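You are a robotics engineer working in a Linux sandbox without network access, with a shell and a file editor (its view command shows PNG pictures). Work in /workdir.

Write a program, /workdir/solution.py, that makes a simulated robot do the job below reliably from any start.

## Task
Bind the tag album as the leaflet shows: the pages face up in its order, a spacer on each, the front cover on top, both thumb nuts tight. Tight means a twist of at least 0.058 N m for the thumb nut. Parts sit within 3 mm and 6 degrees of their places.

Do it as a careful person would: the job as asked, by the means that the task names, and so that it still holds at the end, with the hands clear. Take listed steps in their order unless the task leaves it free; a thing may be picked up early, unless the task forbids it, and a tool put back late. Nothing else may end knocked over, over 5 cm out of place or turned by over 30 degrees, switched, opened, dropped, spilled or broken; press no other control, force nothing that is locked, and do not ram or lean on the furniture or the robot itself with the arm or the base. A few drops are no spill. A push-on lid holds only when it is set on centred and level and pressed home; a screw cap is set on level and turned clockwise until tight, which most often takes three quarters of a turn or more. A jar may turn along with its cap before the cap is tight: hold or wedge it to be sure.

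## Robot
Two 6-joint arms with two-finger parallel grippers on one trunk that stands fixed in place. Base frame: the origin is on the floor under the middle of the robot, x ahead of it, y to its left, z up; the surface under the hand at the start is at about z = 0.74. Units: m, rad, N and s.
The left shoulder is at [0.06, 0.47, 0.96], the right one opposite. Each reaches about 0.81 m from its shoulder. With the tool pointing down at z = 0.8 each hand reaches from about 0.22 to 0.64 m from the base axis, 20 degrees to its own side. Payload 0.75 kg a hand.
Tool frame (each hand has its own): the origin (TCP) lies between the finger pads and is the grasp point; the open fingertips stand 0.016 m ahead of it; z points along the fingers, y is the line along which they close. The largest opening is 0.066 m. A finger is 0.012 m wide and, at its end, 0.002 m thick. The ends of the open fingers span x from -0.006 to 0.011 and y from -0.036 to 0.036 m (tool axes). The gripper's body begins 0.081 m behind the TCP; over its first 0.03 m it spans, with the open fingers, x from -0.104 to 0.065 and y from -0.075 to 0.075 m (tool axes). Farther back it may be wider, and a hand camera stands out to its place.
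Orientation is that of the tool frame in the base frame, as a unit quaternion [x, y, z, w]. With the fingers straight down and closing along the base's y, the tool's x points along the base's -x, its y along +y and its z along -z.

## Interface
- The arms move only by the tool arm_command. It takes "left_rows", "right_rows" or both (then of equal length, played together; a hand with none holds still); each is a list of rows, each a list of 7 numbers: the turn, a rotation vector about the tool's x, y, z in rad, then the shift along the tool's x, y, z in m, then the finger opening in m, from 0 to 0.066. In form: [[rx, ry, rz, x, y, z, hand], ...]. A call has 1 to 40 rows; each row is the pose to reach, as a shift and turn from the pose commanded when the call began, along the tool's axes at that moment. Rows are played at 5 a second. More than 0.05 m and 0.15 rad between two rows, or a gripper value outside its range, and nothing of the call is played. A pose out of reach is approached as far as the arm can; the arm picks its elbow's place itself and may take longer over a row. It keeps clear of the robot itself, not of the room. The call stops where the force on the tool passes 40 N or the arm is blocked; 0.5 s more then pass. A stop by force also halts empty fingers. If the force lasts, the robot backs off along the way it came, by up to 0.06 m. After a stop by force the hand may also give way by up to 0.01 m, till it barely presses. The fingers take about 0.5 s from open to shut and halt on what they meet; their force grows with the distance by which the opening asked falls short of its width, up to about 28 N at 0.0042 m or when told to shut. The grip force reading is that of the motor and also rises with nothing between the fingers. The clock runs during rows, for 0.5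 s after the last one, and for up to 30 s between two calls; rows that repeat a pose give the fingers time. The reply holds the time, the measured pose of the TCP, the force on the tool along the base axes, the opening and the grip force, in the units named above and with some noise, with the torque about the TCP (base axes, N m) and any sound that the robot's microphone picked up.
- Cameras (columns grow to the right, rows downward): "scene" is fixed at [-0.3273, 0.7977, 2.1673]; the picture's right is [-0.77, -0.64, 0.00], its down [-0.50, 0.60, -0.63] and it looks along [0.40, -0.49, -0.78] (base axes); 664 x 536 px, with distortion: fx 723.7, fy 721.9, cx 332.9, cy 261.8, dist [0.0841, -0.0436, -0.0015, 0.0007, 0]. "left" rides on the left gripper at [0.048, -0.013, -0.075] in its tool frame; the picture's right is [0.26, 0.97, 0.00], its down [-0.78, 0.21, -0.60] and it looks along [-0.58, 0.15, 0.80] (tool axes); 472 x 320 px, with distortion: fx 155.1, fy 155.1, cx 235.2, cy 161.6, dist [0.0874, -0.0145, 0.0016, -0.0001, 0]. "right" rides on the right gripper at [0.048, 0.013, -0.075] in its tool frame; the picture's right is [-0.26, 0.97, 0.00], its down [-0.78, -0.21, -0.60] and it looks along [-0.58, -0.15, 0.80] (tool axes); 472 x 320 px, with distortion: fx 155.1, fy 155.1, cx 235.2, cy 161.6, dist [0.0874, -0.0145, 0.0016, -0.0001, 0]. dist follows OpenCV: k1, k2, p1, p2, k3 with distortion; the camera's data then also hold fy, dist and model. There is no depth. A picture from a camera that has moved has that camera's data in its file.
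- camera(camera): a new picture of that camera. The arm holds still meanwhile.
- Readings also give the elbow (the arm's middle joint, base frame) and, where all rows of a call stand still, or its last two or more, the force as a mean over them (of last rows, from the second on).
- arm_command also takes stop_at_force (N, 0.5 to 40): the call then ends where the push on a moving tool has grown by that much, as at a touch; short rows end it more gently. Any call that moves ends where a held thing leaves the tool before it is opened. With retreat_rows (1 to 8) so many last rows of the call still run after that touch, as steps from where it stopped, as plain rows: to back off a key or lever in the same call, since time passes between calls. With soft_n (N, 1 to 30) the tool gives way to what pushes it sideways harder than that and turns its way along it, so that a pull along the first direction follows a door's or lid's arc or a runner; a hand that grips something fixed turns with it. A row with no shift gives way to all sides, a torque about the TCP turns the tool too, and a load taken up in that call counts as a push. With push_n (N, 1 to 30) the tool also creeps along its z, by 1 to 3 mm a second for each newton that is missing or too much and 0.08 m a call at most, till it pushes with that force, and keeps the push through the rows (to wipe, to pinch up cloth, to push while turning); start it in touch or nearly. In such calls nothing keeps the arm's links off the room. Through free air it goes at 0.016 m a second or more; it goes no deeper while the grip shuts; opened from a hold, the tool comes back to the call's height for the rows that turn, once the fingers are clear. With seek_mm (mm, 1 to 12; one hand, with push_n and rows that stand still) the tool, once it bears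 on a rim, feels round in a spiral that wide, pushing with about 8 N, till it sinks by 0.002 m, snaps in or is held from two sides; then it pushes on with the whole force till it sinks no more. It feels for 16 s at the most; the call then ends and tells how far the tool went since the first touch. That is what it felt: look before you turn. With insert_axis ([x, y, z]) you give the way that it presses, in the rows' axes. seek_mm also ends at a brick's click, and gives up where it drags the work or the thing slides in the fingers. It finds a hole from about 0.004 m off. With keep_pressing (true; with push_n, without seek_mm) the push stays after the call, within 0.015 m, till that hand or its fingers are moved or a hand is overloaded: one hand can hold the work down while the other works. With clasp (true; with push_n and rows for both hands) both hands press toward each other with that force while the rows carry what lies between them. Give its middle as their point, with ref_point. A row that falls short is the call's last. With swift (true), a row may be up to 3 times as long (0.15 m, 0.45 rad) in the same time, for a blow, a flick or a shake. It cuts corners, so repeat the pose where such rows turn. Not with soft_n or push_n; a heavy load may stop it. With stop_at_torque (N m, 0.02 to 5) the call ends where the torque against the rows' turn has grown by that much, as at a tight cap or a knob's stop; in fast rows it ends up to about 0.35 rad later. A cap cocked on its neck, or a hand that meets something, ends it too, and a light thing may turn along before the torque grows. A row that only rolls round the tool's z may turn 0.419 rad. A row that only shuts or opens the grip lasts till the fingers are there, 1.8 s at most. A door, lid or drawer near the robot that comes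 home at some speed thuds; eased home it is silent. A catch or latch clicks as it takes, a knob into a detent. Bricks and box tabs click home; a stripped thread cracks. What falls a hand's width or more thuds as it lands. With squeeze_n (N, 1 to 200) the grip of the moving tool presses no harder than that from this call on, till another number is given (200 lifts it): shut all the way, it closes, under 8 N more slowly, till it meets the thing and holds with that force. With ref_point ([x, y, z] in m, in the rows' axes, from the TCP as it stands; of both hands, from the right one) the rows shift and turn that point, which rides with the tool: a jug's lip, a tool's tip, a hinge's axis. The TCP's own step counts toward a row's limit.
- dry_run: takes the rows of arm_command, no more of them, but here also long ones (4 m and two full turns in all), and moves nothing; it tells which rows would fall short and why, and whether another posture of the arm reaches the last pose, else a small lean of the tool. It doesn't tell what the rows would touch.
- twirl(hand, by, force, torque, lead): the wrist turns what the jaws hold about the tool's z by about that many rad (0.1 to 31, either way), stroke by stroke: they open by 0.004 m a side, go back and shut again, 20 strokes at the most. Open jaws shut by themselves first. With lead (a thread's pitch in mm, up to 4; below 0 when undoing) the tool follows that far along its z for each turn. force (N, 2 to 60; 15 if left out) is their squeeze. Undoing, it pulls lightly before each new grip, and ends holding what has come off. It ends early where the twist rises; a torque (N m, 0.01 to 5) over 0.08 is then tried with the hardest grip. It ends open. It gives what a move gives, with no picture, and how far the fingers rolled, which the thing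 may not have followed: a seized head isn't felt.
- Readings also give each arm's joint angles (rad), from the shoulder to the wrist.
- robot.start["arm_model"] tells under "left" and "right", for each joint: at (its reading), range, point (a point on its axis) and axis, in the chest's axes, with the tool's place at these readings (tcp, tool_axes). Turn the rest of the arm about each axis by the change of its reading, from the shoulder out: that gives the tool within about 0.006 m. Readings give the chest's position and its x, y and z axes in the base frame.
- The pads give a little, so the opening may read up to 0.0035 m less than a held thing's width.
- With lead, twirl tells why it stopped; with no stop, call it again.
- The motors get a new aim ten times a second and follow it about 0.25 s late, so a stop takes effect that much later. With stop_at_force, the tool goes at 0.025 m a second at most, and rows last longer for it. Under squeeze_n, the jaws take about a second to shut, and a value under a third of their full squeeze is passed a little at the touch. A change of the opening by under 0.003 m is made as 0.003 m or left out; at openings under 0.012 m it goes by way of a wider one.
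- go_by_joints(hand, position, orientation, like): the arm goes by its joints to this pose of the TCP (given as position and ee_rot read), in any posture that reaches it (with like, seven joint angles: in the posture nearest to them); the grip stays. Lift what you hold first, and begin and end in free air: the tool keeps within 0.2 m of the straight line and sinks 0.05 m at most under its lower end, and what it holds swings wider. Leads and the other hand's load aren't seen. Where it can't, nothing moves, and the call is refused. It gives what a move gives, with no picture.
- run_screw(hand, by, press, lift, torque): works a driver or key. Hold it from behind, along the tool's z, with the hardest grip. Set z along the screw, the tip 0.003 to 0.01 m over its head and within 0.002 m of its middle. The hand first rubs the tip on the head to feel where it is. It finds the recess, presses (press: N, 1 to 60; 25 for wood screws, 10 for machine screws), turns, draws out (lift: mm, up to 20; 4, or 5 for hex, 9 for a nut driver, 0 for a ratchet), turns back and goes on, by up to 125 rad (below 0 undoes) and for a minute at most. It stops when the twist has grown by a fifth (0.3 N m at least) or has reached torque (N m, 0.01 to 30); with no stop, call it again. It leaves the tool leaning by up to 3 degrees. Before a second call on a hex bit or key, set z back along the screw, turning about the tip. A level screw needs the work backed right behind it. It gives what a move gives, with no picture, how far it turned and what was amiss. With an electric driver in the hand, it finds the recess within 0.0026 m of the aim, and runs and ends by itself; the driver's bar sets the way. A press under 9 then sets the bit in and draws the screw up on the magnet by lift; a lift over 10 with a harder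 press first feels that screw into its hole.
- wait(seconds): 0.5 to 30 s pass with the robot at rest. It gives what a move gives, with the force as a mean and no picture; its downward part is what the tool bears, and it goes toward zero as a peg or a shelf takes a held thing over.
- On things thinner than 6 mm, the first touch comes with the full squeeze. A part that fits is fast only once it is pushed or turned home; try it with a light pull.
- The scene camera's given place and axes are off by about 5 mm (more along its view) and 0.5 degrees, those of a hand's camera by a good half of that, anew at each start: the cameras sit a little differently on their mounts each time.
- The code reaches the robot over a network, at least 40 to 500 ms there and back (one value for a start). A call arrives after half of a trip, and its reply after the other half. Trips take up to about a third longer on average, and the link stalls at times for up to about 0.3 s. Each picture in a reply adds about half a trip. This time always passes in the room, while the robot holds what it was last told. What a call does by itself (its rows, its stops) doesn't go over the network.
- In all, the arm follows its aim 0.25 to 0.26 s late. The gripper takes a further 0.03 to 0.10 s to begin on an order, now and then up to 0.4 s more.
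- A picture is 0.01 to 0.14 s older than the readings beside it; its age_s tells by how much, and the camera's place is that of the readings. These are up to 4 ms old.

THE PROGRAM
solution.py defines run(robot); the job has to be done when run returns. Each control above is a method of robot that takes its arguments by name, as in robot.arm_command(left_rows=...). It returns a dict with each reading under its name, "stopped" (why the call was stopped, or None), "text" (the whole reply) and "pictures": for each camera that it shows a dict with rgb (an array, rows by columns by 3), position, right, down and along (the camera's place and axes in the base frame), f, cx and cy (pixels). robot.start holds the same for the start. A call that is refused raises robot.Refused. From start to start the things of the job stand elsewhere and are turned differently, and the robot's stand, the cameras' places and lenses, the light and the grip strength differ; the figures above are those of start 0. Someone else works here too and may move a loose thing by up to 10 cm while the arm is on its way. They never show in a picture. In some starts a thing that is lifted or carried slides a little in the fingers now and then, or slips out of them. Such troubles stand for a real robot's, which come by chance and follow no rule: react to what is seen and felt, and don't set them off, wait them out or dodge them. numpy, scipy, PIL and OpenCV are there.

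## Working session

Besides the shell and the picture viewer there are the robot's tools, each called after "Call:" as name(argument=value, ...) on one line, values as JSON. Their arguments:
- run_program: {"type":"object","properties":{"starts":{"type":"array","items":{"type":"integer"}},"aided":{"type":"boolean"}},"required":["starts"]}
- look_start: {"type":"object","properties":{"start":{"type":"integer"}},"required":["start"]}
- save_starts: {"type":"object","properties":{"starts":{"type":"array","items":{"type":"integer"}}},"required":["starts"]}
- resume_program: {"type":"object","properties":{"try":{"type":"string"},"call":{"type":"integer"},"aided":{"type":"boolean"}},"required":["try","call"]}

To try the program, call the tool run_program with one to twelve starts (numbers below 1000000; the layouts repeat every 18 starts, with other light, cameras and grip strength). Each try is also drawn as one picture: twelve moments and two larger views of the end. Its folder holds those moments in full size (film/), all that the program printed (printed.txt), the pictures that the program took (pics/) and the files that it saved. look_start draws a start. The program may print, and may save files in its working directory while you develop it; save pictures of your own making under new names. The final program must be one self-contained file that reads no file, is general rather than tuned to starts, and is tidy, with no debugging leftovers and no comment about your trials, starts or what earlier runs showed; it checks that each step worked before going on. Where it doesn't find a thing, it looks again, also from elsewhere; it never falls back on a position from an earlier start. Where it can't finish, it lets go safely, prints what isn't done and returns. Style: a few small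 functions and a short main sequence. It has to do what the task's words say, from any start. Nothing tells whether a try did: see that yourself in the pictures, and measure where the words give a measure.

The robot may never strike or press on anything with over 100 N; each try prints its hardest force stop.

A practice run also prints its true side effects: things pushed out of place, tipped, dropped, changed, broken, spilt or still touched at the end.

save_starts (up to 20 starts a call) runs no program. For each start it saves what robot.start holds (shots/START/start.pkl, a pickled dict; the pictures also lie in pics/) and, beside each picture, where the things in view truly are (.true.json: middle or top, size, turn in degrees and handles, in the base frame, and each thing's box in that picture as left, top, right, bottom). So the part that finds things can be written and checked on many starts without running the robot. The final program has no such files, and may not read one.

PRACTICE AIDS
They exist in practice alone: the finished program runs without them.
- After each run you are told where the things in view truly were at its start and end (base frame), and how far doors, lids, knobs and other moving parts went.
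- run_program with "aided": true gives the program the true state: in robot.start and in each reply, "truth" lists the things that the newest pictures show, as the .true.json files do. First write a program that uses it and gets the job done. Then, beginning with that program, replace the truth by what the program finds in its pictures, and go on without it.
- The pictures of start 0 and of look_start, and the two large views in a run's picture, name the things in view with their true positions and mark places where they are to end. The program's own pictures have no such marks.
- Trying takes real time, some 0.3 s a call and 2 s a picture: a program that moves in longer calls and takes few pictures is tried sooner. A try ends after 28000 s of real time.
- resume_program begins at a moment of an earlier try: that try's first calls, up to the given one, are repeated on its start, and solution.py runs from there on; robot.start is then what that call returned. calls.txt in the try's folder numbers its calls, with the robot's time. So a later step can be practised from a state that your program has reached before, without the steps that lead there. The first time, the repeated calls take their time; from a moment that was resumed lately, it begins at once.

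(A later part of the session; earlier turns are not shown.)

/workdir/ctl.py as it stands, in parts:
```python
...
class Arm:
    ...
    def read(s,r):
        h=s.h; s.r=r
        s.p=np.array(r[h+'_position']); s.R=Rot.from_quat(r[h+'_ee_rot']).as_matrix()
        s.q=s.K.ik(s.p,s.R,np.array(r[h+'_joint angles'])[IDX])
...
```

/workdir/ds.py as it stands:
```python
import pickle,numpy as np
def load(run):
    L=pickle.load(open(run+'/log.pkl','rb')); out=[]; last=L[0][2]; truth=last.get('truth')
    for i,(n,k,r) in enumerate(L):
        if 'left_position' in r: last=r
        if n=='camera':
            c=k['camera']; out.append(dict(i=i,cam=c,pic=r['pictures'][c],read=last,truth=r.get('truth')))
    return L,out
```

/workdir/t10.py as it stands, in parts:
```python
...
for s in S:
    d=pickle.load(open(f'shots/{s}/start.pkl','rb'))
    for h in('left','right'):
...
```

```bash
cd /workdir; tail -8 runs/006_start6/calls.txt | cut -c1-400; tail -5 runs/006_start16/calls.txt | cut -c1-400; python3 - <<'E'
import pickle,numpy as np
np.set_printoptions(precision=1,suppress=True,linewidth=200)
L=pickle.load(open('runs/006_start0/log.pkl','rb'))
for i,(n,k,r) in enumerate(L):
    if n=='note' and k['h']=='left': print(i,k['lag']*1e3,k['sg'],np.round(k['q'],2).tolist(),k['err']*1e3)
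    if n=='arm_command':
        x=[l for l in r['text'].split('\n') if not l.startswith(('left','right','clock','chest'))]
        if x: print(x)
E
```

```text
37 58.6 s arm_command
38 58.8 s camera
39 60.3 s arm_command
40 60.6 s camera
41 63.0 s arm_command
42 63.2 s camera
43 64.7 s arm_command
44 65.0 s camera
87 123.6 s camera
88 125.9 s arm_command
89 126.0 s camera
90 128.1 s arm_command
91 128.3 s camera
2 [ -0.6 -16.5   9.1  -4.3  -7.1   3.4] [-1. -1.  1.  1. -1. -1.] [0.43, -0.04, 1.98, 0.01, 1.19, 0.43] [-0.7 -0.5  4.7]
6 [  2.8  14.7 -14.5  -5.7  11.7   2.3] [ 1.  1. -1. -1.  1.  1.] [0.74, 0.23, 1.73, -0.01, 1.19, 0.74] [-0.2  0.4 -6.6]
9 [ 2.5  7.7 -5.9 -5.3  1.5  2. ] [0. 0. 0. 0. 0. 0.] [0.74, 0.24, 1.72, -0.01, 1.2, 0.74] [ 0.3 -0.3 -0.4]
12 [ 2.   8.2 -4.7 -6.9  1.2  2. ] [0. 0. 0. 0. 0. 0.] [0.74, 0.24, 1.72, -0.0, 1.2, 0.74] [-0.1 -0.6  0.5]
15 [ 0.4  7.6 -3.9 -3.9  1.1 -0.7] [0. 0. 0. 0. 0. 0.] [0.74, 0.24, 1.72, -0.01, 1.2, 0.74] [ 0.1 -0.2  0. ]
18 [ 0.   7.1 -3.5 -3.9  1.2 -1. ] [0. 0. 0. 0. 0. 0.] [0.74, 0.24, 1.72, -0.01, 1.2, 0.74] [ 0.  -0.2 -0.1]
21 [ 2.3  9.4 -5.6 -8.7 -7.1  9.9] [-1.  1. -1.  1. -1. -1.] [0.46, 0.33, 1.67, 0.01, 1.15, 0.45] [1.1 0.1 0.2]
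24 [  0.1   3.7  -4.5 -13.8  -1.9   7. ] [-1.  1. -1. -1.  1. -1.] [0.45, 0.61, 1.22, -0.0, 1.33, 0.45] [-0.9 -0.2 -2.6]
27 [  1.4 -24.2   7.8 -10.1  -7.4   3.8] [-1. -1.  1.  1. -1. -1.] [0.36, 0.32, 1.67, 0.0, 1.14, -1.21] [-0.1 -0.2  5.2]
30 [  4.2  10.7 -10.1  -8.3   3.9   7.7] [ 1.  1. -1. -1.  1.  1.] [0.6, 0.51, 1.38, -0.01, 1.25, -0.97] [ 0.   0.4 -4.2]
33 [  1.8  10.4 -10.3  -2.4   2.5   3.6] [ 1.  1. -1.  1.  1.  1.] [0.83, 0.68, 1.07, 0.0, 1.39, -0.74] [-1.5 -0.9 -0.2]
36 [  1.6 -32.9  10.5  -1.5  -7.4   7.4] [ 1. -1.  1. -1. -1.  1.] [0.85, 0.63, 1.16, -0.01, 1.35, 0.85] [1.7 0.5 1. ]
39 [ -0.6 -17.4   8.9 -11.1  -8.4   7.1] [-1. -1.  1.  1. -1. -1.] [0.45, 0.19, 2.15, 0.02, 0.79, -1.08] [ 0.5 -1.6  4.8]
42 [  5.9   9.7  11.4 -23.3  -6.5  18.8] [ 1.  1.  1. -1. -1.  1.] [0.45, 0.3, 2.16, 0.0, 0.69, -1.07] [-1.1  0.1 -4.8]
45 [ -3.2  11.2  -4.9 -14.8  -5.7   4.2] [-1.  1. -1. -1.  1. -1.] [0.34, 0.44, 1.76, -0.01, 0.95, -1.18] [-1.   0.4  0.8]
48 [-5.1 14.5  5.1 -6.5 -6.2  3.5] [-1.  1.  1.  1. -1. -1.] [0.34, 0.5, 1.79, -0.0, 0.85, -1.18] [-0.8 -0.6 -0.2]
51 [ -1.5   8.4  -9.3 -11.3   1.2   4.8] [-1.  1. -1.  1.  1. -1.] [0.26, 0.72, 1.26, 0.0, 1.17, -1.26] [ 0.1  1.  -2.4]
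54 [  0.6   5.   11.3 -15.2 -10.1   8.5] [ 1.  1.  1. -1. -1.  1.] [0.26, 0.76, 1.28, -0.0, 1.1, -1.25] [-0.2 -1.3 -0.8]
57 [  4.1 -23.9   7.6  -2.   -2.    3.4] [ 1. -1.  1.  1.  1.  1.] [0.78, 0.46, 1.72, -0.01, 0.96, -0.73] [1.9 1.4 5.2]
60 [  1.7   9.2  10.6  -4.8 -13.6   4.7] [ 1.  1.  1.  1. -1. -1.] [0.78, 0.54, 1.73, 0.0, 0.88, -0.75] [-1.8 -0.3 -3.6]
63 [-5.  10.  -5.3 -9.  -2.5 -1.8] [-1.  1. -1. -1.  1. -1.] [0.63, 0.68, 1.33, -0.0, 1.13, -0.88] [ 1.  -0.3  0.7]
66 [-3.9 12.6  2.4  0.4  1.8 -2.7] [-1.  1.  1.  1. -1. -1.] [0.63, 0.73, 1.36, -0.0, 1.05, -0.89] [ 0.3  0.8 -1.1]
69 [  3.1   7.6  -9.4 -12.    2.2  12.9] [ 1.  1. -1. -1.  1.  1.] [0.58, 0.81, 1.2, -0.25, 0.86, 0.72] [-0.2  1.2 -1.8]
72 [  0.7 -33.1 -12.5  -1.    6.1  -5.6] [ 0. -1. -1.  1.  1. -1.] [0.59, 0.73, 1.16, -0.23, 0.97, 0.69] [-0.4 -1.   0.6]
74 [ 0.8  5.9 -3.6  5.5 -4.5 -0.4] [ 1.  1. -1.  1.  1.  1.] [1.02, 0.84, 0.99, -0.01, 1.32, 2.02] [-0.1  0.1  0.4]
76 [ -3.2 -38.   17.5   7.4 -11.3  -1.3] [-1. -1.  1.  1. -1. -1.] [1.0, 0.82, 1.02, 0.01, 1.29, 2.0] [ 2.  -0.4  0.7]
78 [ 0.4  8.  -3.6  0.2  1.1  0.8] [ 1.  1. -1. -1.  1.  1.] [1.02, 0.82, 1.02, -0.0, 1.3, 2.03] [-1.1 -0.6  0.4]
80 [ 2.6  9.7 -9.3 -2.3  2.4 -4.4] [ 1.  1. -1. -1.  1. -1.] [1.02, 0.84, 1.0, 0.0, 1.31, 2.02] [ 0.   1.4 -0.7]
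82 [ -3.1 -31.8  -9.1   4.3   2.4   5.6] [-1. -1. -1.  1.  1.  1.] [1.02, 0.83, 1.0, 0.02, 1.31, 2.02] [ 0.  -0.3  0.9]
84 [ 5.3  5.5 -3.  -1.8 -6.6  8.2] [ 1.  1. -1. -1. -1.  1.] [1.04, 0.84, 0.99, 0.0, 1.31, 2.04] [ 2.  -0.  -0.6]
86 [-1.7  2.6  0.8 -2.   0.1 -4.7] [-1.  1. -1. -1.  1. -1.] [1.01, 0.9, 0.88, -0.0, 1.38, 2.02] [-0.4 -0.6 -0.5]
88 [  3.2 -40.6  20.8   0.9 -12.1   0.3] [ 1. -1.  1. -1. -1.  1.] [1.03, 0.85, 0.96, -0.01, 1.32, 2.03] [-0.  -0.1  0.7]
90 [ -2.5 -39.1  16.7   4.5  -8.8  -5.8] [-1.  0.  1.  1. -1. -1.] [1.02, 0.85, 0.97, 0.0, 1.32, 2.01] [-0.7 -0.1 -0.3]
92 [ -1.5 -40.3  16.5   2.8  -8.7  -3.7] [-1. -1.  1.  1. -1. -1.] [1.01, 0.82, 1.02, 0.01, 1.3, 2.0] [0.2 0.1 0.1]
94 [ 4.7  6.5 -4.6 -2.   0.1  6.2] [ 1.  1. -1. -1.  1.  1.] [1.02, 0.85, 0.96, -0.01, 1.33, 2.02] [0.3 0.9 0.9]
96 [  0.1 -37.6  16.6   2.7  -8.5   1.5] [-1. -1.  1.  1. -1. -1.] [1.01, 0.83, 1.02, 0.01, 1.28, 2.0] [ 0.7 -0.8  0.6]
98 [ 0.1  4.5  3.5  0.4 -2.4  6. ] [-1.  1. -1. -1.  1.  1.] [1.01, 0.84, 1.0, 0.0, 1.3, 2.01] [1.2 0.2 0.6]
100 [  4.8 -35.3  17.5  -0.7  -6.5   4.8] [ 1. -1.  1. -1.  1.  1.] [1.02, 0.82, 1.02, -0.01, 1.31, 2.01] [-1.5  0.6  0.9]
102 [ 4.1  6.4  1.5  4.3 -8.1  7.3] [ 1.  1. -1. -1.  0.  1.] [1.03, 0.83, 0.99, -0.02, 1.31, 2.01] [ 0.4  0.5 -0.4]
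104 [  1.8 -21.4  14.7  -8.7  -2.4   4.6] [-1. -1.  1.  1.  1. -1.] [0.43, -0.04, 1.98, 0.02, 1.19, 0.43] [-1.3 -2.3  4. ]
```

```bash
cd /workdir; ls runs/006_start0/pics | grep png | head -8; python3 - <<'E'
import cv2,numpy as np
from ds import *
L,D=load('runs/006_start0')
ims=[]
for d in [d for d in D if d['cam']=='left'][1:5]:
    print(d['read']['left_width'])
    ims.append(cv2.resize((255*(d['pic']['rgb']/255)**0.55).astype(np.uint8)[70:270,110:360],None,fx=3.6,fy=3.6,interpolation=cv2.INTER_CUBIC))
cv2.imwrite('v/a.png',np.vstack([np.hstack(ims[:2]),np.hstack(ims[2:])])[...,::-1])
E
```

```text
000_left.png
000_right.png
000_scene.png
005_left.png
007_left.png
010_left.png
012_left.png
014_left.png
0.045
0.0202
0.0
0.0659
```

View /workdir/v/a.png

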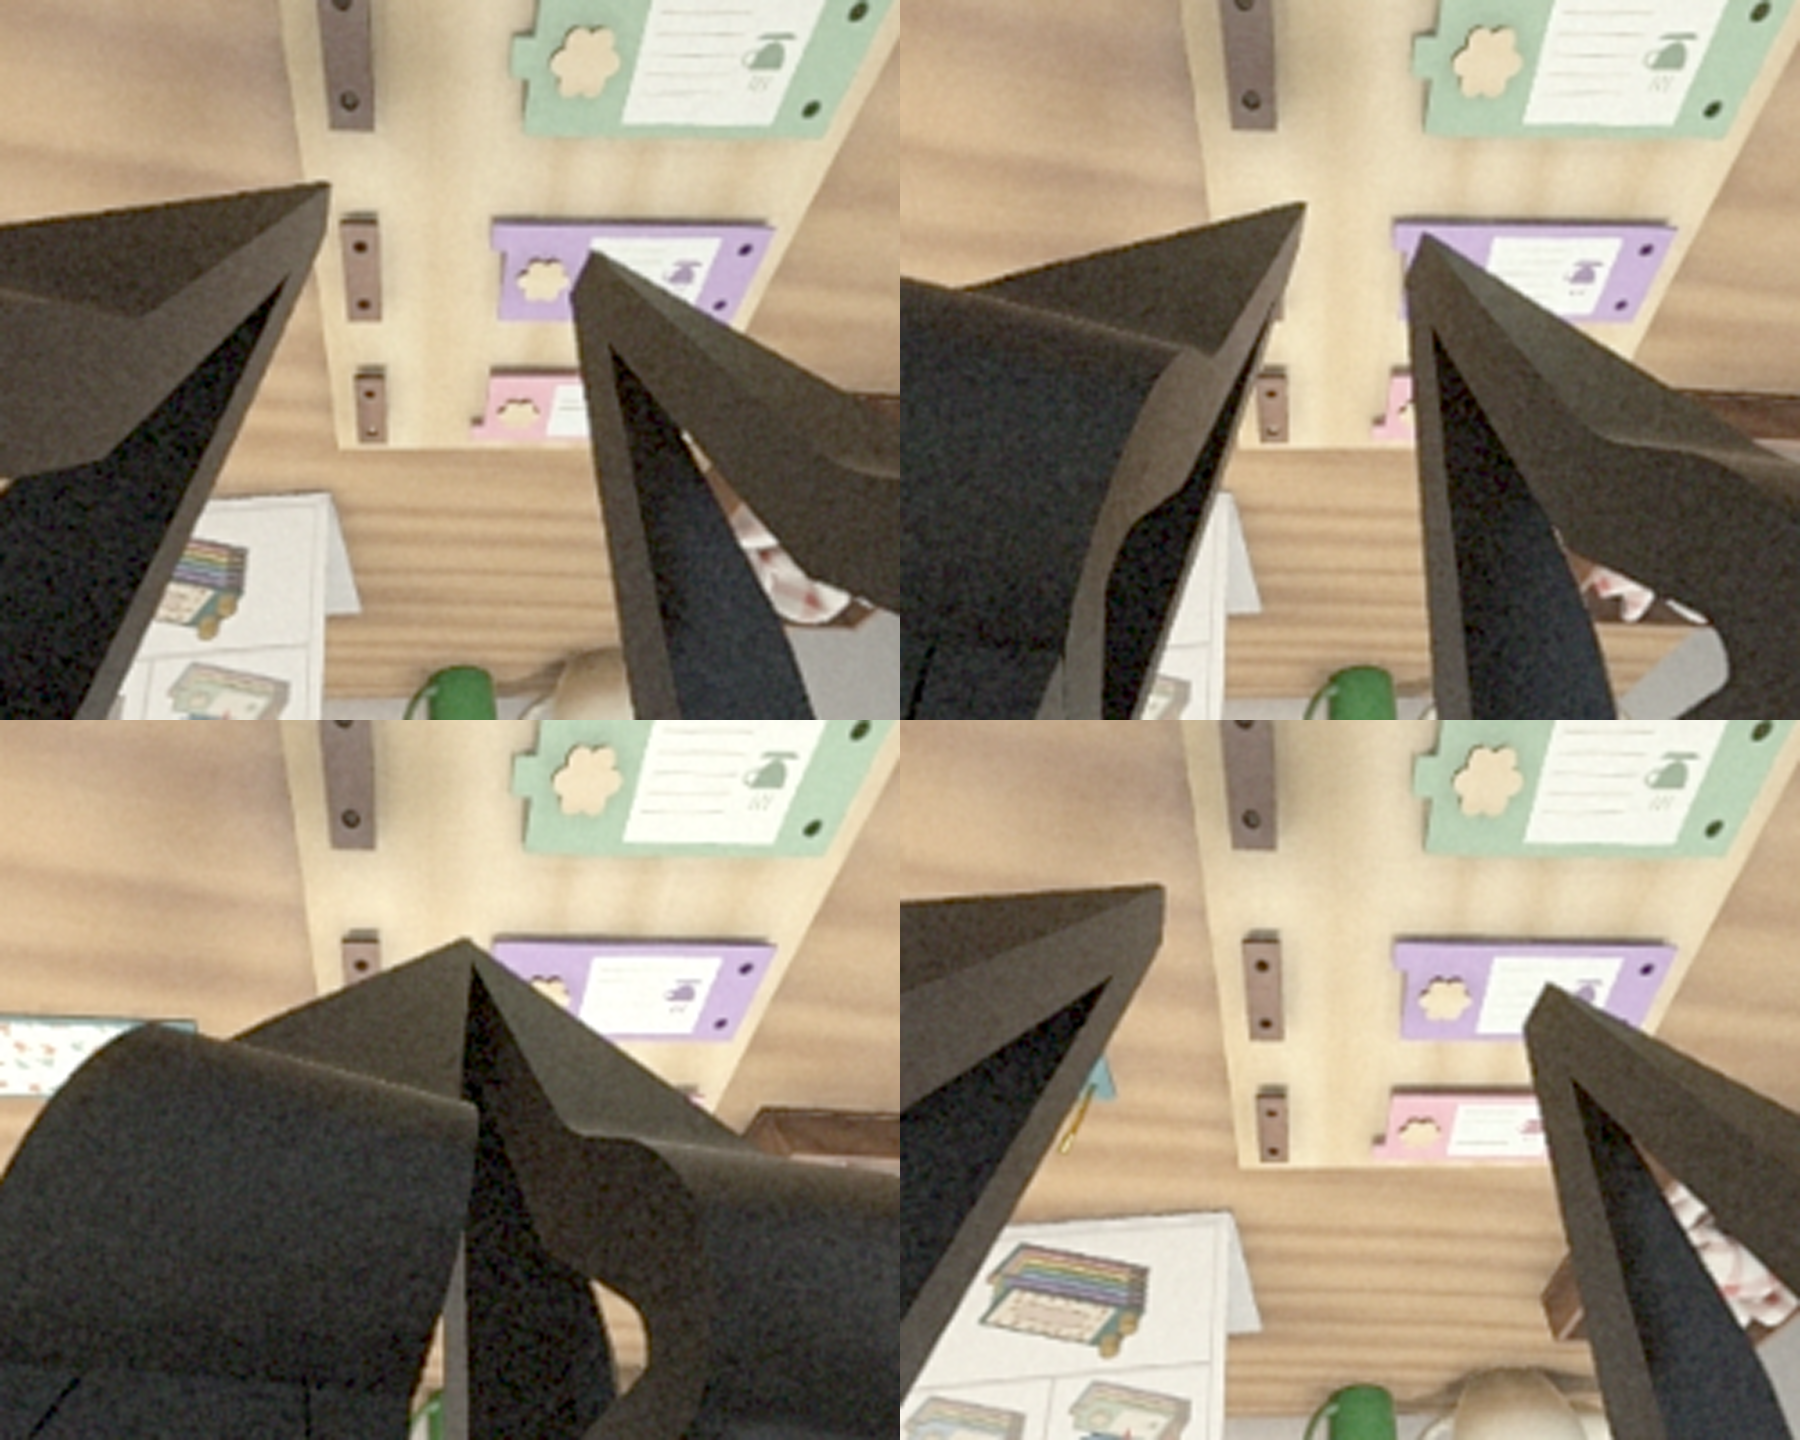

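```bash
cd /workdir; cat > t11.py <<'E'
import json,glob,numpy as np,cv2,pickle
np.set_printoptions(precision=2,suppress=True,linewidth=200)
NOM=dict(pink=(.33,.05),yellow=(.1,-.85),green=(-.25,-.25),blue=(-.22,.2),purple=(.22,.42),teal=(-.45,0),spacer=(.38,-.15),brass=(.3,-1.1),white=(0.02,-.06),board=(.15,-.38))
out={k:[] for k in list(NOM)+['wood']}
for d in sorted(glob.glob('shots/*')):
    for h in('left','right'):
        im=cv2.imread(f'{d}/pics/000_{h}.png')[...,::-1].astype(np.float32); im=cv2.GaussianBlur(im,(0,0),0.6); l=np.log(im+8)
        F=np.stack([l[...,0]-l[...,1],l[...,2]-l[...,1],l.mean(-1)],-1)
        w=F[:120].reshape(-1,3); w=w[(w[:,2]>4.3)&(np.abs(w[:,0]-.35)<.15)&(np.abs(w[:,1]+.42)<.2)]; wood=np.median(w,0); out['wood'].append(np.r_[wood,wood])
        T=json.load(open(f'{d}/pics/000_{h}.true.json'))['things']
        for t in T:
            if 'box' not in t: continue
            a,b,c,e=t['box']; px=F[max(b,0):e,max(a,0):c].reshape(-1,3); px=px[px[:,2]>4.0]
            ks={'album page':['pink','yellow','green','blue','purple','white'],'front cover':['teal'],'back cover':['teal'],'spine spacer':['spacer'],'thumb nut':['brass'],'page board':['board'],'cover board':['board']}.get(t['name'],[])
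            for k in ks:
                c0=np.array(NOM[k]); q=px[px[:,2]<wood[2]+0.05] if k=='spacer' else px
                for it in range(3):
                    m=np.linalg.norm(q[:,:2]-c0,axis=1)<(0.2 if k in('brass','teal','yellow') else 0.12)
                    if m.sum()<5: break
                    c0=np.median(q[m,:2],0)
                if m.sum()>max(12,0.12*len(px)) and np.linalg.norm(c0-NOM[k])<0.25: v=np.median(q[m],0); out[k].append(np.r_[v,v-wood])
for k,v in out.items():
    v=np.array(v)
    if len(v): print(f'{k:7s}',len(v),'mean',v.mean(0),'sd',v.std(0),'min',v.min(0)[:3],'max',v.max(0)[:3])
E
python3 t11.py
```

```text
pink    73 mean [ 0.26  0.05  5.21 -0.01  0.38  0.37] sd [0.06 0.07 0.14 0.05 0.08 0.13] min [ 0.17 -0.11  4.78] max [0.38 0.2  5.43]
yellow  11 mean [ 0.17 -0.64  5.03 -0.1  -0.31  0.29] sd [0.02 0.03 0.07 0.01 0.03 0.06] min [ 0.14 -0.71  4.88] max [ 0.2  -0.61  5.2 ]
green   31 mean [-0.13 -0.22  5.1    nan   nan   nan] sd [0.03 0.03 0.12  nan  nan  nan] min [-0.26 -0.27  4.92] max [-0.08 -0.14  5.28]
blue    37 mean [-0.13  0.12  5.2    nan   nan   nan] sd [0.04 0.03 0.1   nan  nan  nan] min [-0.28  0.08  4.97] max [-0.06  0.19  5.36]
purple  15 mean [ 0.19  0.26  5.16 -0.07  0.57  0.33] sd [0.02 0.02 0.11 0.   0.02 0.08] min [0.16 0.21 4.97] max [0.22 0.31 5.31]
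teal    51 mean [-0.28 -0.04  4.8    nan   nan   nan] sd [0.04 0.03 0.11  nan  nan  nan] min [-0.4  -0.1   4.53] max [-0.21  0.04  5.03]
spacer  206 mean [ 0.29 -0.23  4.56  0.02  0.09 -0.26] sd [0.04 0.05 0.14 0.03 0.04 0.1 ] min [ 0.21 -0.35  4.17] max [ 0.42 -0.11  4.91]
brass   16 mean [ 0.37 -0.97  4.39  0.09 -0.61 -0.47] sd [0.04 0.11 0.1  0.04 0.12 0.06] min [ 0.31 -1.24  4.18] max [ 0.45 -0.86  4.55]
white   186 mean [ 0.03 -0.07  5.43   nan   nan   nan] sd [0.04 0.05 0.13  nan  nan  nan] min [-0.09 -0.21  4.55] max [0.25 0.05 5.57]
board   118 mean [ 0.19 -0.32  5.06   nan   nan   nan] sd [0.05 0.04 0.13  nan  nan  nan] min [ 0.06 -0.43  4.71] max [ 0.28 -0.21  5.41]
wood    60 mean [nan nan nan nan nan nan] sd [nan nan nan nan nan nan] min [nan nan nan] max [nan nan nan]
numpy/_core/fromnumeric.py:3860: RuntimeWarning: Mean of empty slice.
  return _methods._mean(a, axis=axis, dtype=dtype,
numpy/_core/_methods.py:136: RuntimeWarning: invalid value encountered in divide
  ret = um.true_divide(
```

```bash
cd /workdir; mkdir -p src; cat > src/a_geo.py <<'E'
import cv2
import numpy as np
from numpy.linalg import inv, norm
from scipy.ndimage import map_coordinates
from scipy.spatial import ConvexHull
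from scipy.spatial.transform import Rotation

MM = 0.001
TABLE, BOARD, RISER = 0.740, 0.748, 0.756


# ---------------------------------------------------------------- geometry

def pose(shift=(0, 0, 0), turn=(0, 0, 0)):
    T = np.eye(4)
    T[:3, :3] = cv2.Rodrigues(np.array(turn, float))[0]
    T[:3, 3] = shift
    return T


def flat(x=0.0, y=0.0, z=0.0, yaw=0.0):
    return pose((x, y, z), (0, 0, yaw))


def nudge(step):
    return pose(step[:3], step[3:])


def twist(T):
    return np.r_[T[:3, 3], Rotation.from_matrix(T[:3, :3]).as_rotvec()]


def carry(T, points):
    return points @ T[:3, :3].T + T[:3, 3]


def heading(T):
    return np.arctan2(T[1, 0], T[0, 0])


def slope(function, size, step=1e-5):
    """Value and numerical Jacobian of a function at zero."""
    value = function(np.zeros(size))
    return value, np.stack([(function(d) - value) / step for d in np.eye(size) * step], -1)


def block(x0, x1, half_width, depth=0.0):
    return np.array([(x, y, z) for x in (x0, x1) for y in (-half_width, half_width) for z in (0, -depth)]) * MM


def lathe(y, *rings):
    angles = np.arange(24) * np.pi / 12
    return np.array([(r * np.cos(a), y + r * np.sin(a), z) for r, z in rings for a in angles]) * MM
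E
cat > src/b_parts.py <<'E'


# ---------------------------------------------------------------- the parts

class Shape:
    """A part's frame lies on its top face between the holes, with x towards the free end."""

    def __init__(self, body, label=None, holes=True):
        self.body, self.label = body, label
        self.middle = np.r_[body.mean(0)[:2], 0]
        self.radius = norm(body[:, :2] - self.middle[:2], axis=1).max()
        self.thick = -body[:, 2].min()
        gaps = [lathe(y, (3.5, 0)) for y in (-17, 17) if holes] + ([] if label is None else [label])
        self.pieces = [(body, 1)] + [(gap, -1) for gap in gaps]


PAGE = Shape(block(-10, 116, 29, 2.5), block(14, 76, 23.1))
FRONT = Shape(block(-10, 125, 29, 3), block(17, 122, 26.1))
BACK = Shape(block(-10, 125, 29, 3), block(19.2, 121.1, 24.9), holes=False)
SPACER = Shape(block(-9, 9, 29, 5))
NUT = Shape(lathe(0, (7.5, 0), (9, -1.5), (9, -13.5)), holes=False)
POST = 0.051
POSTS = [(lathe(y, (1.5, 51), (2.5, 50), (2.5, 30)), 1) for y in (-17, 17)]
FINGER = np.array([(5.5, 0, 16), (5.5, 1.5, 16), (-5.5, 0, 16), (-5.5, 1.5, 16),
                   (12, 0, -14), (12, 13, -14), (-11, 0, -14), (-11, 13, -14)]) * MM

# log(red / green), log(blue / green), log brightness over the surroundings
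COLOURS = {"pink": (0.30, 0.05, 0.2), "yellow": (0.13, -0.70, 0.0), "green": (-0.14, -0.22, 0.1),
           "blue": (-0.15, 0.13, 0.1), "purple": (0.19, 0.28, 0.1), "teal": (-0.32, -0.03, -0.3),
           "brown": (0.30, -0.18, -0.55), "brass": (0.33, -1.0, -0.5), "white": (0.03, -0.08, 0.4),
           "board": (0.17, -0.33, 0.1), "table": (0.30, -0.42, -0.1), "black": (0.1, -0.1, -1.6)}
E
cat > src/c_view.py <<'E'


# ---------------------------------------------------------------- pictures

def fingers(opening):
    return [(FINGER + (0, opening / 2, 0)) * (1, side, 1) for side in (-1, 1)]


class View:
    """One picture of a hand's camera. Poses given to it are in the camera's frame."""

    def __init__(self, shot):
        self.shot, self.screens, self.maps = shot, [], {}
        self.rgb = np.asarray(shot["rgb"], np.float32)
        light = np.log(cv2.GaussianBlur(self.rgb, (0, 0), 0.6) + 8)
        bright = light.mean(-1)
        lit = (bright > 4.0).astype(np.float32)
        around = cv2.blur(bright * lit + 0.005, (91, 91)) / cv2.blur(lit + 0.001, (91, 91))
        look = np.stack([light[..., 0] - light[..., 1], light[..., 2] - light[..., 1], bright - around], -1)
        odds = np.stack([-(((look - np.float32(c)) / np.float32((0.09, 0.1, 0.3))) ** 2).sum(-1) / 2
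                         for c in COLOURS.values()])
        odds = np.exp(odds - odds.max(0))
        self.maps = dict(zip(COLOURS, odds / odds.sum(0)))

    def pixels(self, points):
        depth = np.maximum(points[..., 2], 1e-3)
        x, y = points[..., 0] / depth, points[..., 1] / depth
        k1, k2, p1, p2, k3 = self.shot["dist"]
        r = np.minimum(x * x + y * y, 4.0)
        grow = 1 + r * (k1 + r * (k2 + r * k3))
        return np.stack([self.shot["f"] * (x * grow + 2 * p1 * x * y + p2 * (r + 2 * x * x)) + self.shot["cx"],
                         self.shot["fy"] * (y * grow + p1 * (r + 2 * y * y) + 2 * p2 * x * y) + self.shot["cy"]], -1)

    def screen(self, corners):
        """Notes a convex body that hides what lies behind it."""
        self.screens.append(ConvexHull(corners[:, :2] / corners[:, 2:]).equations)

    def shows(self, points, margin=3):
        rays = points / np.maximum(points[..., 2:], 1e-3)
        at = self.pixels(points)
        free = ((at > margin) & (at < np.array(self.rgb.shape[1::-1]) - margin)).all(-1)
        for sides in self.screens:
            free &= (rays @ sides.T).max(-1) > margin / self.shot["f"]
        return free

    def sample(self, image, at):
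        if image.ndim == 3:
            return np.stack([self.sample(image[..., c], at) for c in range(3)], -1)
        return map_coordinates(image, (at[..., 1], at[..., 0]), order=1, mode="nearest")

    def match(self, T, shape, colour, reach, swing):
        """Best place of a shape in the plane of T, within reach (m) and swing (rad), and its score."""
        cell = max(reach / 100, shape.radius / 50, 0.7 * MM)
        size = int((shape.radius + 5 * MM) / cell)
        span = int(reach / cell)
        x, y = np.meshgrid(*[np.arange(-size - span, size + span + 1) * cell] * 2)
        points = carry(T, np.stack([x, y, 0 * x], -1) + shape.middle - (0, 0, shape.thick / 2))
        like = self.maps[colour] - (0 if shape.label is None else 0.5 * self.maps["white"])
        like = (self.sample(like, self.pixels(points)) * self.shows(points, 1)).astype(np.float32)
        grid = np.stack([x, y, 0 * x], -1)[span:-span, span:-span]
        steps = int(swing * shape.radius / (2 * cell))
        best = (-np.inf,)
        for yaw in np.arange(-steps, steps + 1) * swing / max(steps, 1):
            scores = cv2.matchTemplate(like, stencil(shape, carry(flat(yaw=-yaw), grid)), cv2.TM_CCORR)
            _, score, _, place = cv2.minMaxLoc(scores)
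            best = max(best, (score, yaw, *(np.array(place) - span) * cell))
        score, yaw, dx, dy = best
        return T @ pose(shape.middle) @ flat(dx, dy, 0, yaw) @ pose(-shape.middle), score

    def outline(self, T, piece, sense):
        """Points on the outline of a convex piece, their pixels, and the normals that lead off the part."""
        corners = carry(T, piece)
        rays = corners[:, :2] / np.maximum(corners[:, 2:], 1e-3)
        ring = cv2.convexHull(rays.astype(np.float32), returnPoints=False)[:, 0]
        ring = np.r_[ring, ring[0]]
        length = np.r_[0, np.cumsum(norm(np.diff(rays[ring], axis=0), axis=1))] * self.shot["f"]
        marks = np.linspace(0, length[-1], int(np.clip(length[-1] / 2.5, 8, 160)), endpoint=False)
        points = np.stack([np.interp(marks + np.c_[[-1.5, 0, 1.5]], length, piece[ring, i], period=length[-1])
                           for i in range(3)], -1)
        before, at, after = self.pixels(carry(T, points))
        along = after - before
        smooth = norm(along, axis=1) > 0.92 * (norm(at - before, axis=1) + norm(after - at, axis=1))
        normals = sense * along[:, ::-1] * (1, -1) / (norm(along, axis=1)[:, None] + 1e-9)
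        keep = smooth & self.shows(carry(T, points[1]))
        return points[1][keep], at[keep], normals[keep]

    def edges(self, at, normals, colour, reach):
        """How far along each normal the part's colour ends, and whether there is a clear edge."""
        steps = np.arange(-reach - 2, reach + 2.1, 0.5)
        line = at[:, None] + normals[:, None] * steps[:, None]
        aside = normals[:, None, ::-1] * (0.7, -0.7)
        rgb = (self.sample(self.rgb, line + aside) + self.sample(self.rgb, line - aside)) / 2
        like = self.sample(self.maps[colour], line)
        jump = norm(rgb[:, 5:-1] - rgb[:, 1:-5], axis=-1)
        inner = jump[:, 1:-1]
        worth = np.sqrt(inner) * (0.3 + np.maximum(like[:, :-8] - like[:, 8:], -0.25))
        worth *= (inner >= jump[:, :-2]) * (inner >= jump[:, 2:]) * np.exp(-0.5 * (steps[4:-4] / reach) ** 2)
        rows, best = np.arange(len(at)), worth.argmax(1)
        a, b, c = (jump[rows, best + k] for k in range(3))
        offset = steps[4:-4][best] + 0.25 * (c - a) / np.maximum(2 * b - a - c, 1e-3)
        return offset, (worth[rows, best] > 0) & (b > 10)

    def fit(self, T, pieces, colour, prior, spread, reaches=(4, 3, 2, 2)):
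        """Lays outlines on the picture's edges. Gives the pose, what the edges alone tell, and their support."""
        for reach in reaches:
            points, at, normals = (np.concatenate(p) for p in zip(*(self.outline(T, *piece) for piece in pieces)))
            if len(points) < 8:
                return None
            offset, clear = self.edges(at, normals, colour, reach)
            J = slope(lambda d: (self.pixels(carry(T @ nudge(d), points)) * normals).sum(1), 6)[1]
            step, firm = np.zeros(6), inv(spread)
            for scale in (reach, reach / 2, reach / 4, reach / 4):
                weight = clear / (1 + ((offset - J @ step) / scale) ** 2) / 0.7 ** 2
                known, pull = J.T @ (J * weight[:, None]), J.T @ (weight * offset)
                step = np.linalg.solve(known + firm, pull + firm @ twist(inv(T) @ prior))
            T = T @ nudge(step)
        good = clear & (np.abs(offset - J @ step) < 0.9)
        self.last = (at + normals * offset[:, None], at + normals * (J @ step)[:, None], good, normals, points)
        return T, known, pull - known @ step, good.mean()


def stencil(shape, points):
    """Weights that favour a shape's face and count against its label and its surroundings."""
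    def beyond(box):
        return (np.abs(points + shape.middle - box.mean(0)) - np.ptp(box, axis=0) / 2)[..., :2].max(-1)

    out = norm(points, axis=-1) - shape.radius if shape is NUT else beyond(shape.body)
    against = [(out > MM) & (out < 5 * MM)] + ([] if shape.label is None else [beyond(shape.label) < 0])
    face = (out < 0) & ~against[-1]
    return (face / face.sum() - sum(a / a.sum() for a in against) / len(against)).astype(np.float32)
E
cat > mk.sh <<'E'
cat src/[a-m]_*.py > lib.py
E
sh mk.sh
cat > t14.py <<'E'
import lib,glob,pickle
from lib import *
from ds import load
from scipy.optimize import least_squares
np.set_printoptions(precision=2,suppress=True,linewidth=200)
MNT={'left':[0.04815,-0.0128,-0.07374,-0.54379,-0.41782,1.26464],'right':[0.04827,0.01282,-0.07469,-0.44763,-0.58255,1.75949]}
G=[]
for s in sorted(glob.glob('shots/*')):
    d=pickle.load(open(s+'/start.pkl','rb'))
    for h in MNT: G.append((h,[(View(d['pictures'][h]),d[h+'_width'])]))
L,D=load('runs/006_start0')
for h in MNT: G.append((h,[(View(d['pic']),d['read'][h+'_width']) for d in [d for d in D if d['cam']==h][1:5]]))
def fing(g):
    a,b,t,c,d,u,y0,y1,z=g
    return np.array([(a,y0,z),(a,y0+t,z),(b,y0,z),(b,y0+t,z),(c,y0,-14),(c,y0+u,-14),(d,y1,-14),(d,y1+u,-14)])*MM
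g=np.array([5.5,-5.5,1.5,12,-11,13,0,0,16]); X=np.zeros((len(G),6))
M=lambda h,x:pose(x[:3])@nudge(np.array(MNT[h]))@pose(turn=x[3:])
def pts(v,T,w,F):
    out=[]
    for k,s in enumerate((-1,1)):
        P,at,n=v.outline(T,(F+(0,w/2,0))*(1,s,1),1)
        keep=(P[:,2]>-0.012)&((P[:,0]>0.004)|(w>0.015))
        if w<0.015: keep&=(np.abs(P[:,1])>0.002)&(P[:,2]>0)
        out.append((P[keep],at[keep],n[keep],np.full(keep.sum(),s)))
    return [np.concatenate(a) for a in zip(*out)]
from scipy.optimize import nnls
for it,reach in enumerate((12,8,4,3,2,2)):
    F=fing(g); obs=[]
    for i,(h,vs) in enumerate(G):
        for v,w in vs:
            P,at,n,s=pts(v,inv(M(h,X[i])),w,F); off,ok=v.edges(at,n,'black',reach)
            Q=P*np.c_[0*s+1,s,0*s+1]-(0,w/2,0); W=[]
            for q in Q:
                best=(9,)
                for a in range(8):
                    for b in range(a):
                        d=F[b]-F[a]; t=np.clip((q-F[a])@d/(d@d),0,1); e=norm(F[a]+t*d-q)
                        if e<best[0]: best=(e,a,b,t)
                ww=np.zeros(8); ww[best[1]]=1-best[3]; ww[best[2]]=best[3]; W.append(ww)
            obs.append((i,h,v,w,np.array(W),s,at+n*off[:,None],n,ok*(3 if len(vs)>1 else 1)))
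    def f(x):
        F=fing(x[:9]); X=x[9:].reshape(-1,6)
        return np.concatenate([((v.pixels(carry(inv(M(h,X[i])),(W@F+(0,w/2,0))*np.c_[0*s+1,s,0*s+1]))-m)*n).sum(1)*ok for i,h,v,w,W,s,m,n,ok in obs]+[(X/([.0023]*3+[.005]*3)).ravel()*0.7,(x[:9]-[5.5,-5.5,1.5,12,-11,13,0,0,16])*(0.05 if it>1 else 30)])
    from scipy.sparse import lil_matrix
    N=sum(len(o[5]) for o in obs); S=lil_matrix((N+X.size+9,9+X.size)); S[:,:9]=1; k=0
    for o in obs: S[k:k+len(o[5]),9+6*o[0]:15+6*o[0]]=1; k+=len(o[5])
    for j in range(X.size): S[N+j,9+j]=1
    r=least_squares(f,np.r_[g,X.ravel()],jac_sparsity=S,loss='soft_l1',f_scale=0.7,x_scale='jac',max_nfev=25,tr_options=dict(atol=1e-10,btol=1e-10)); g=r.x[:9]; X=r.x[9:].reshape(-1,6)
    print(g,np.median(np.abs(r.fun[:N])),np.percentile(np.abs(r.fun[:N]),90),'mean',X[0::2].mean(0)*1e3,X[1::2].mean(0)*1e3,'std',X.std(0)*1e3,flush=True)
print(X[-2:]*1e3,X[:2]*1e3)
E
time python3 t14.py
```

```text
[  5.56  -4.81   1.51  11.99 -12.72  13.     0.66   2.17  16.  ] 0.17127544139515938 1.7482781054056848 mean [-2.52  0.81 -0.   -2.16 -2.4   0.35] [-2.12 -0.19  0.62 -8.23  5.03  2.69] std [ 2.07  1.77  3.96 12.85  8.74 20.75]
[  5.5   -4.52   1.49  12.02 -13.7   13.     0.22   2.45  15.99] 0.09763328718923801 0.39117886404867785 mean [-3.04  0.73  0.01 -0.4  -1.55 -2.74] [-3.2   0.06 -0.03 -0.79  1.75  7.  ] std [ 2.75  1.78  3.08  2.27  4.19 20.84]
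[  8.76  -1.18   1.33  14.95 -11.14  13.51   0.12   2.64  15.71] 0.08470703189628095 0.32357892851245706 mean [-0.07  0.6   0.02  0.37 -0.01 -1.82] [-0.22  0.19 -0.09  0.22  0.54  6.94] std [ 2.7   1.75  2.98  1.89  1.84 21.73]
[  8.77  -1.15   1.38  14.92 -11.15  13.62   0.1    2.65  15.68] 0.08048213536820599 0.3114585092063273 mean [-0.06  0.59  0.05  0.26  0.14 -1.72] [-0.23  0.18 -0.05  0.29  0.5   6.75] std [ 2.68  1.72  2.92  1.89  1.46 21.57]
[  8.77  -1.15   1.4   14.92 -11.14  13.64   0.1    2.65  15.68] 0.07923592643910422 0.30700784360547445 mean [-0.06  0.59  0.05  0.29  0.14 -1.7 ] [-0.23  0.18 -0.02  0.15  0.51  6.52] std [ 2.68  1.72  2.87  2.08  1.49 20.79]
[  8.77  -1.15   1.41  14.92 -11.14  13.64   0.1    2.65  15.68] 0.07873041490614852 0.30657514165728234 mean [-0.06  0.59  0.05  0.29  0.15 -1.69] [-0.23  0.18  0.01  0.02  0.5   6.54] std [ 2.68  1.73  2.84  2.41  1.48 20.88]
[[-0.3   0.71  1.65  3.07 -6.14 -4.79]
 [-3.99  1.54  1.12  2.93  5.17  1.43]] [[-0.43  0.11  2.14  0.2  -0.35 -3.5 ]
 [-3.91  1.86  1.67 -1.28  2.16  1.26]]
real	0m19.217s
user	0m18.537s
sys	0m0.752s
```

```bash
cd /workdir; python3 - <<'E'
s=open('src/b_parts.py').read()
a=s.index('FINGER = '); b=s.index('# log(red')
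s=s[:a]+'''FINGER = np.array([(8.8, 0, 15.7), (8.8, 1.5, 15.7), (-1.15, 0, 15.7), (-1.15, 1.5, 15.7),
                   (14.9, 0, -14), (14.9, 13.7, -14), (-11.15, 2.6, -14), (-11.15, 13.7, -14)]) * MM

'''+s[b:]
open('src/b_parts.py','w').write(s)
E
cat > t15.py <<'E'
import lib,glob,pickle
from lib import *
np.set_printoptions(precision=2,suppress=True,linewidth=200)
MNT={'left':[0.04815,-0.0128,-0.07374,-0.54379,-0.41782,1.26464],'right':[0.04827,0.01282,-0.07469,-0.44763,-0.58255,1.75949]}
X=[]
for s in sorted(glob.glob('shots/*')):
    d=pickle.load(open(s+'/start.pkl','rb'))
    for h in MNT:
        v=View(d['pictures'][h]); M=nudge(np.array(MNT[h])); T=inv(M)
        H=slope(lambda x:twist(M@inv(pose(x[:3])@M@pose(turn=x[3:]))),6)[1]
        v.screen(carry(T,np.array([(x,y,z) for x in(-.06,.03) for y in(-.1,.1) for z in(-.0115,-.03)]))) if 0 else None
        T1,K,pull,sup=v.fit(T,[(f,1) for f in fingers(d[h+'_width'])],'black',T,H@np.diag([.003]*3+[.005]*3)**2@H.T,(12,8,4,2,2))
        x=np.r_[inv(T1)[:3,3]-M[:3,3],twist(inv(M)@inv(T1))[3:]]*1e3; X.append(x)
        if sup<0.55 or np.abs(x).max()>7: print(s,h,x,round(sup,2),d[h+'_width'])
print(np.mean(X,0),np.std(X,0),sup)
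E
sh mk.sh; python3 t15.py
```

```text
shots/12 left [-6.86  0.53  9.66  1.21  0.11 -7.56] 0.61 0.066
shots/5 left [ 1.76 -0.83 -2.04  0.78 -1.43  5.14] 0.49 0.066
shots/77 right [-1.42  6.43 -2.78 -1.22  5.66 -8.42] 0.6 0.0659
[-0.32  0.33  0.29  0.71  0.49 -0.5 ] [2.56 1.74 2.75 1.52 1.17 3.64] 0.6618705035971223
```

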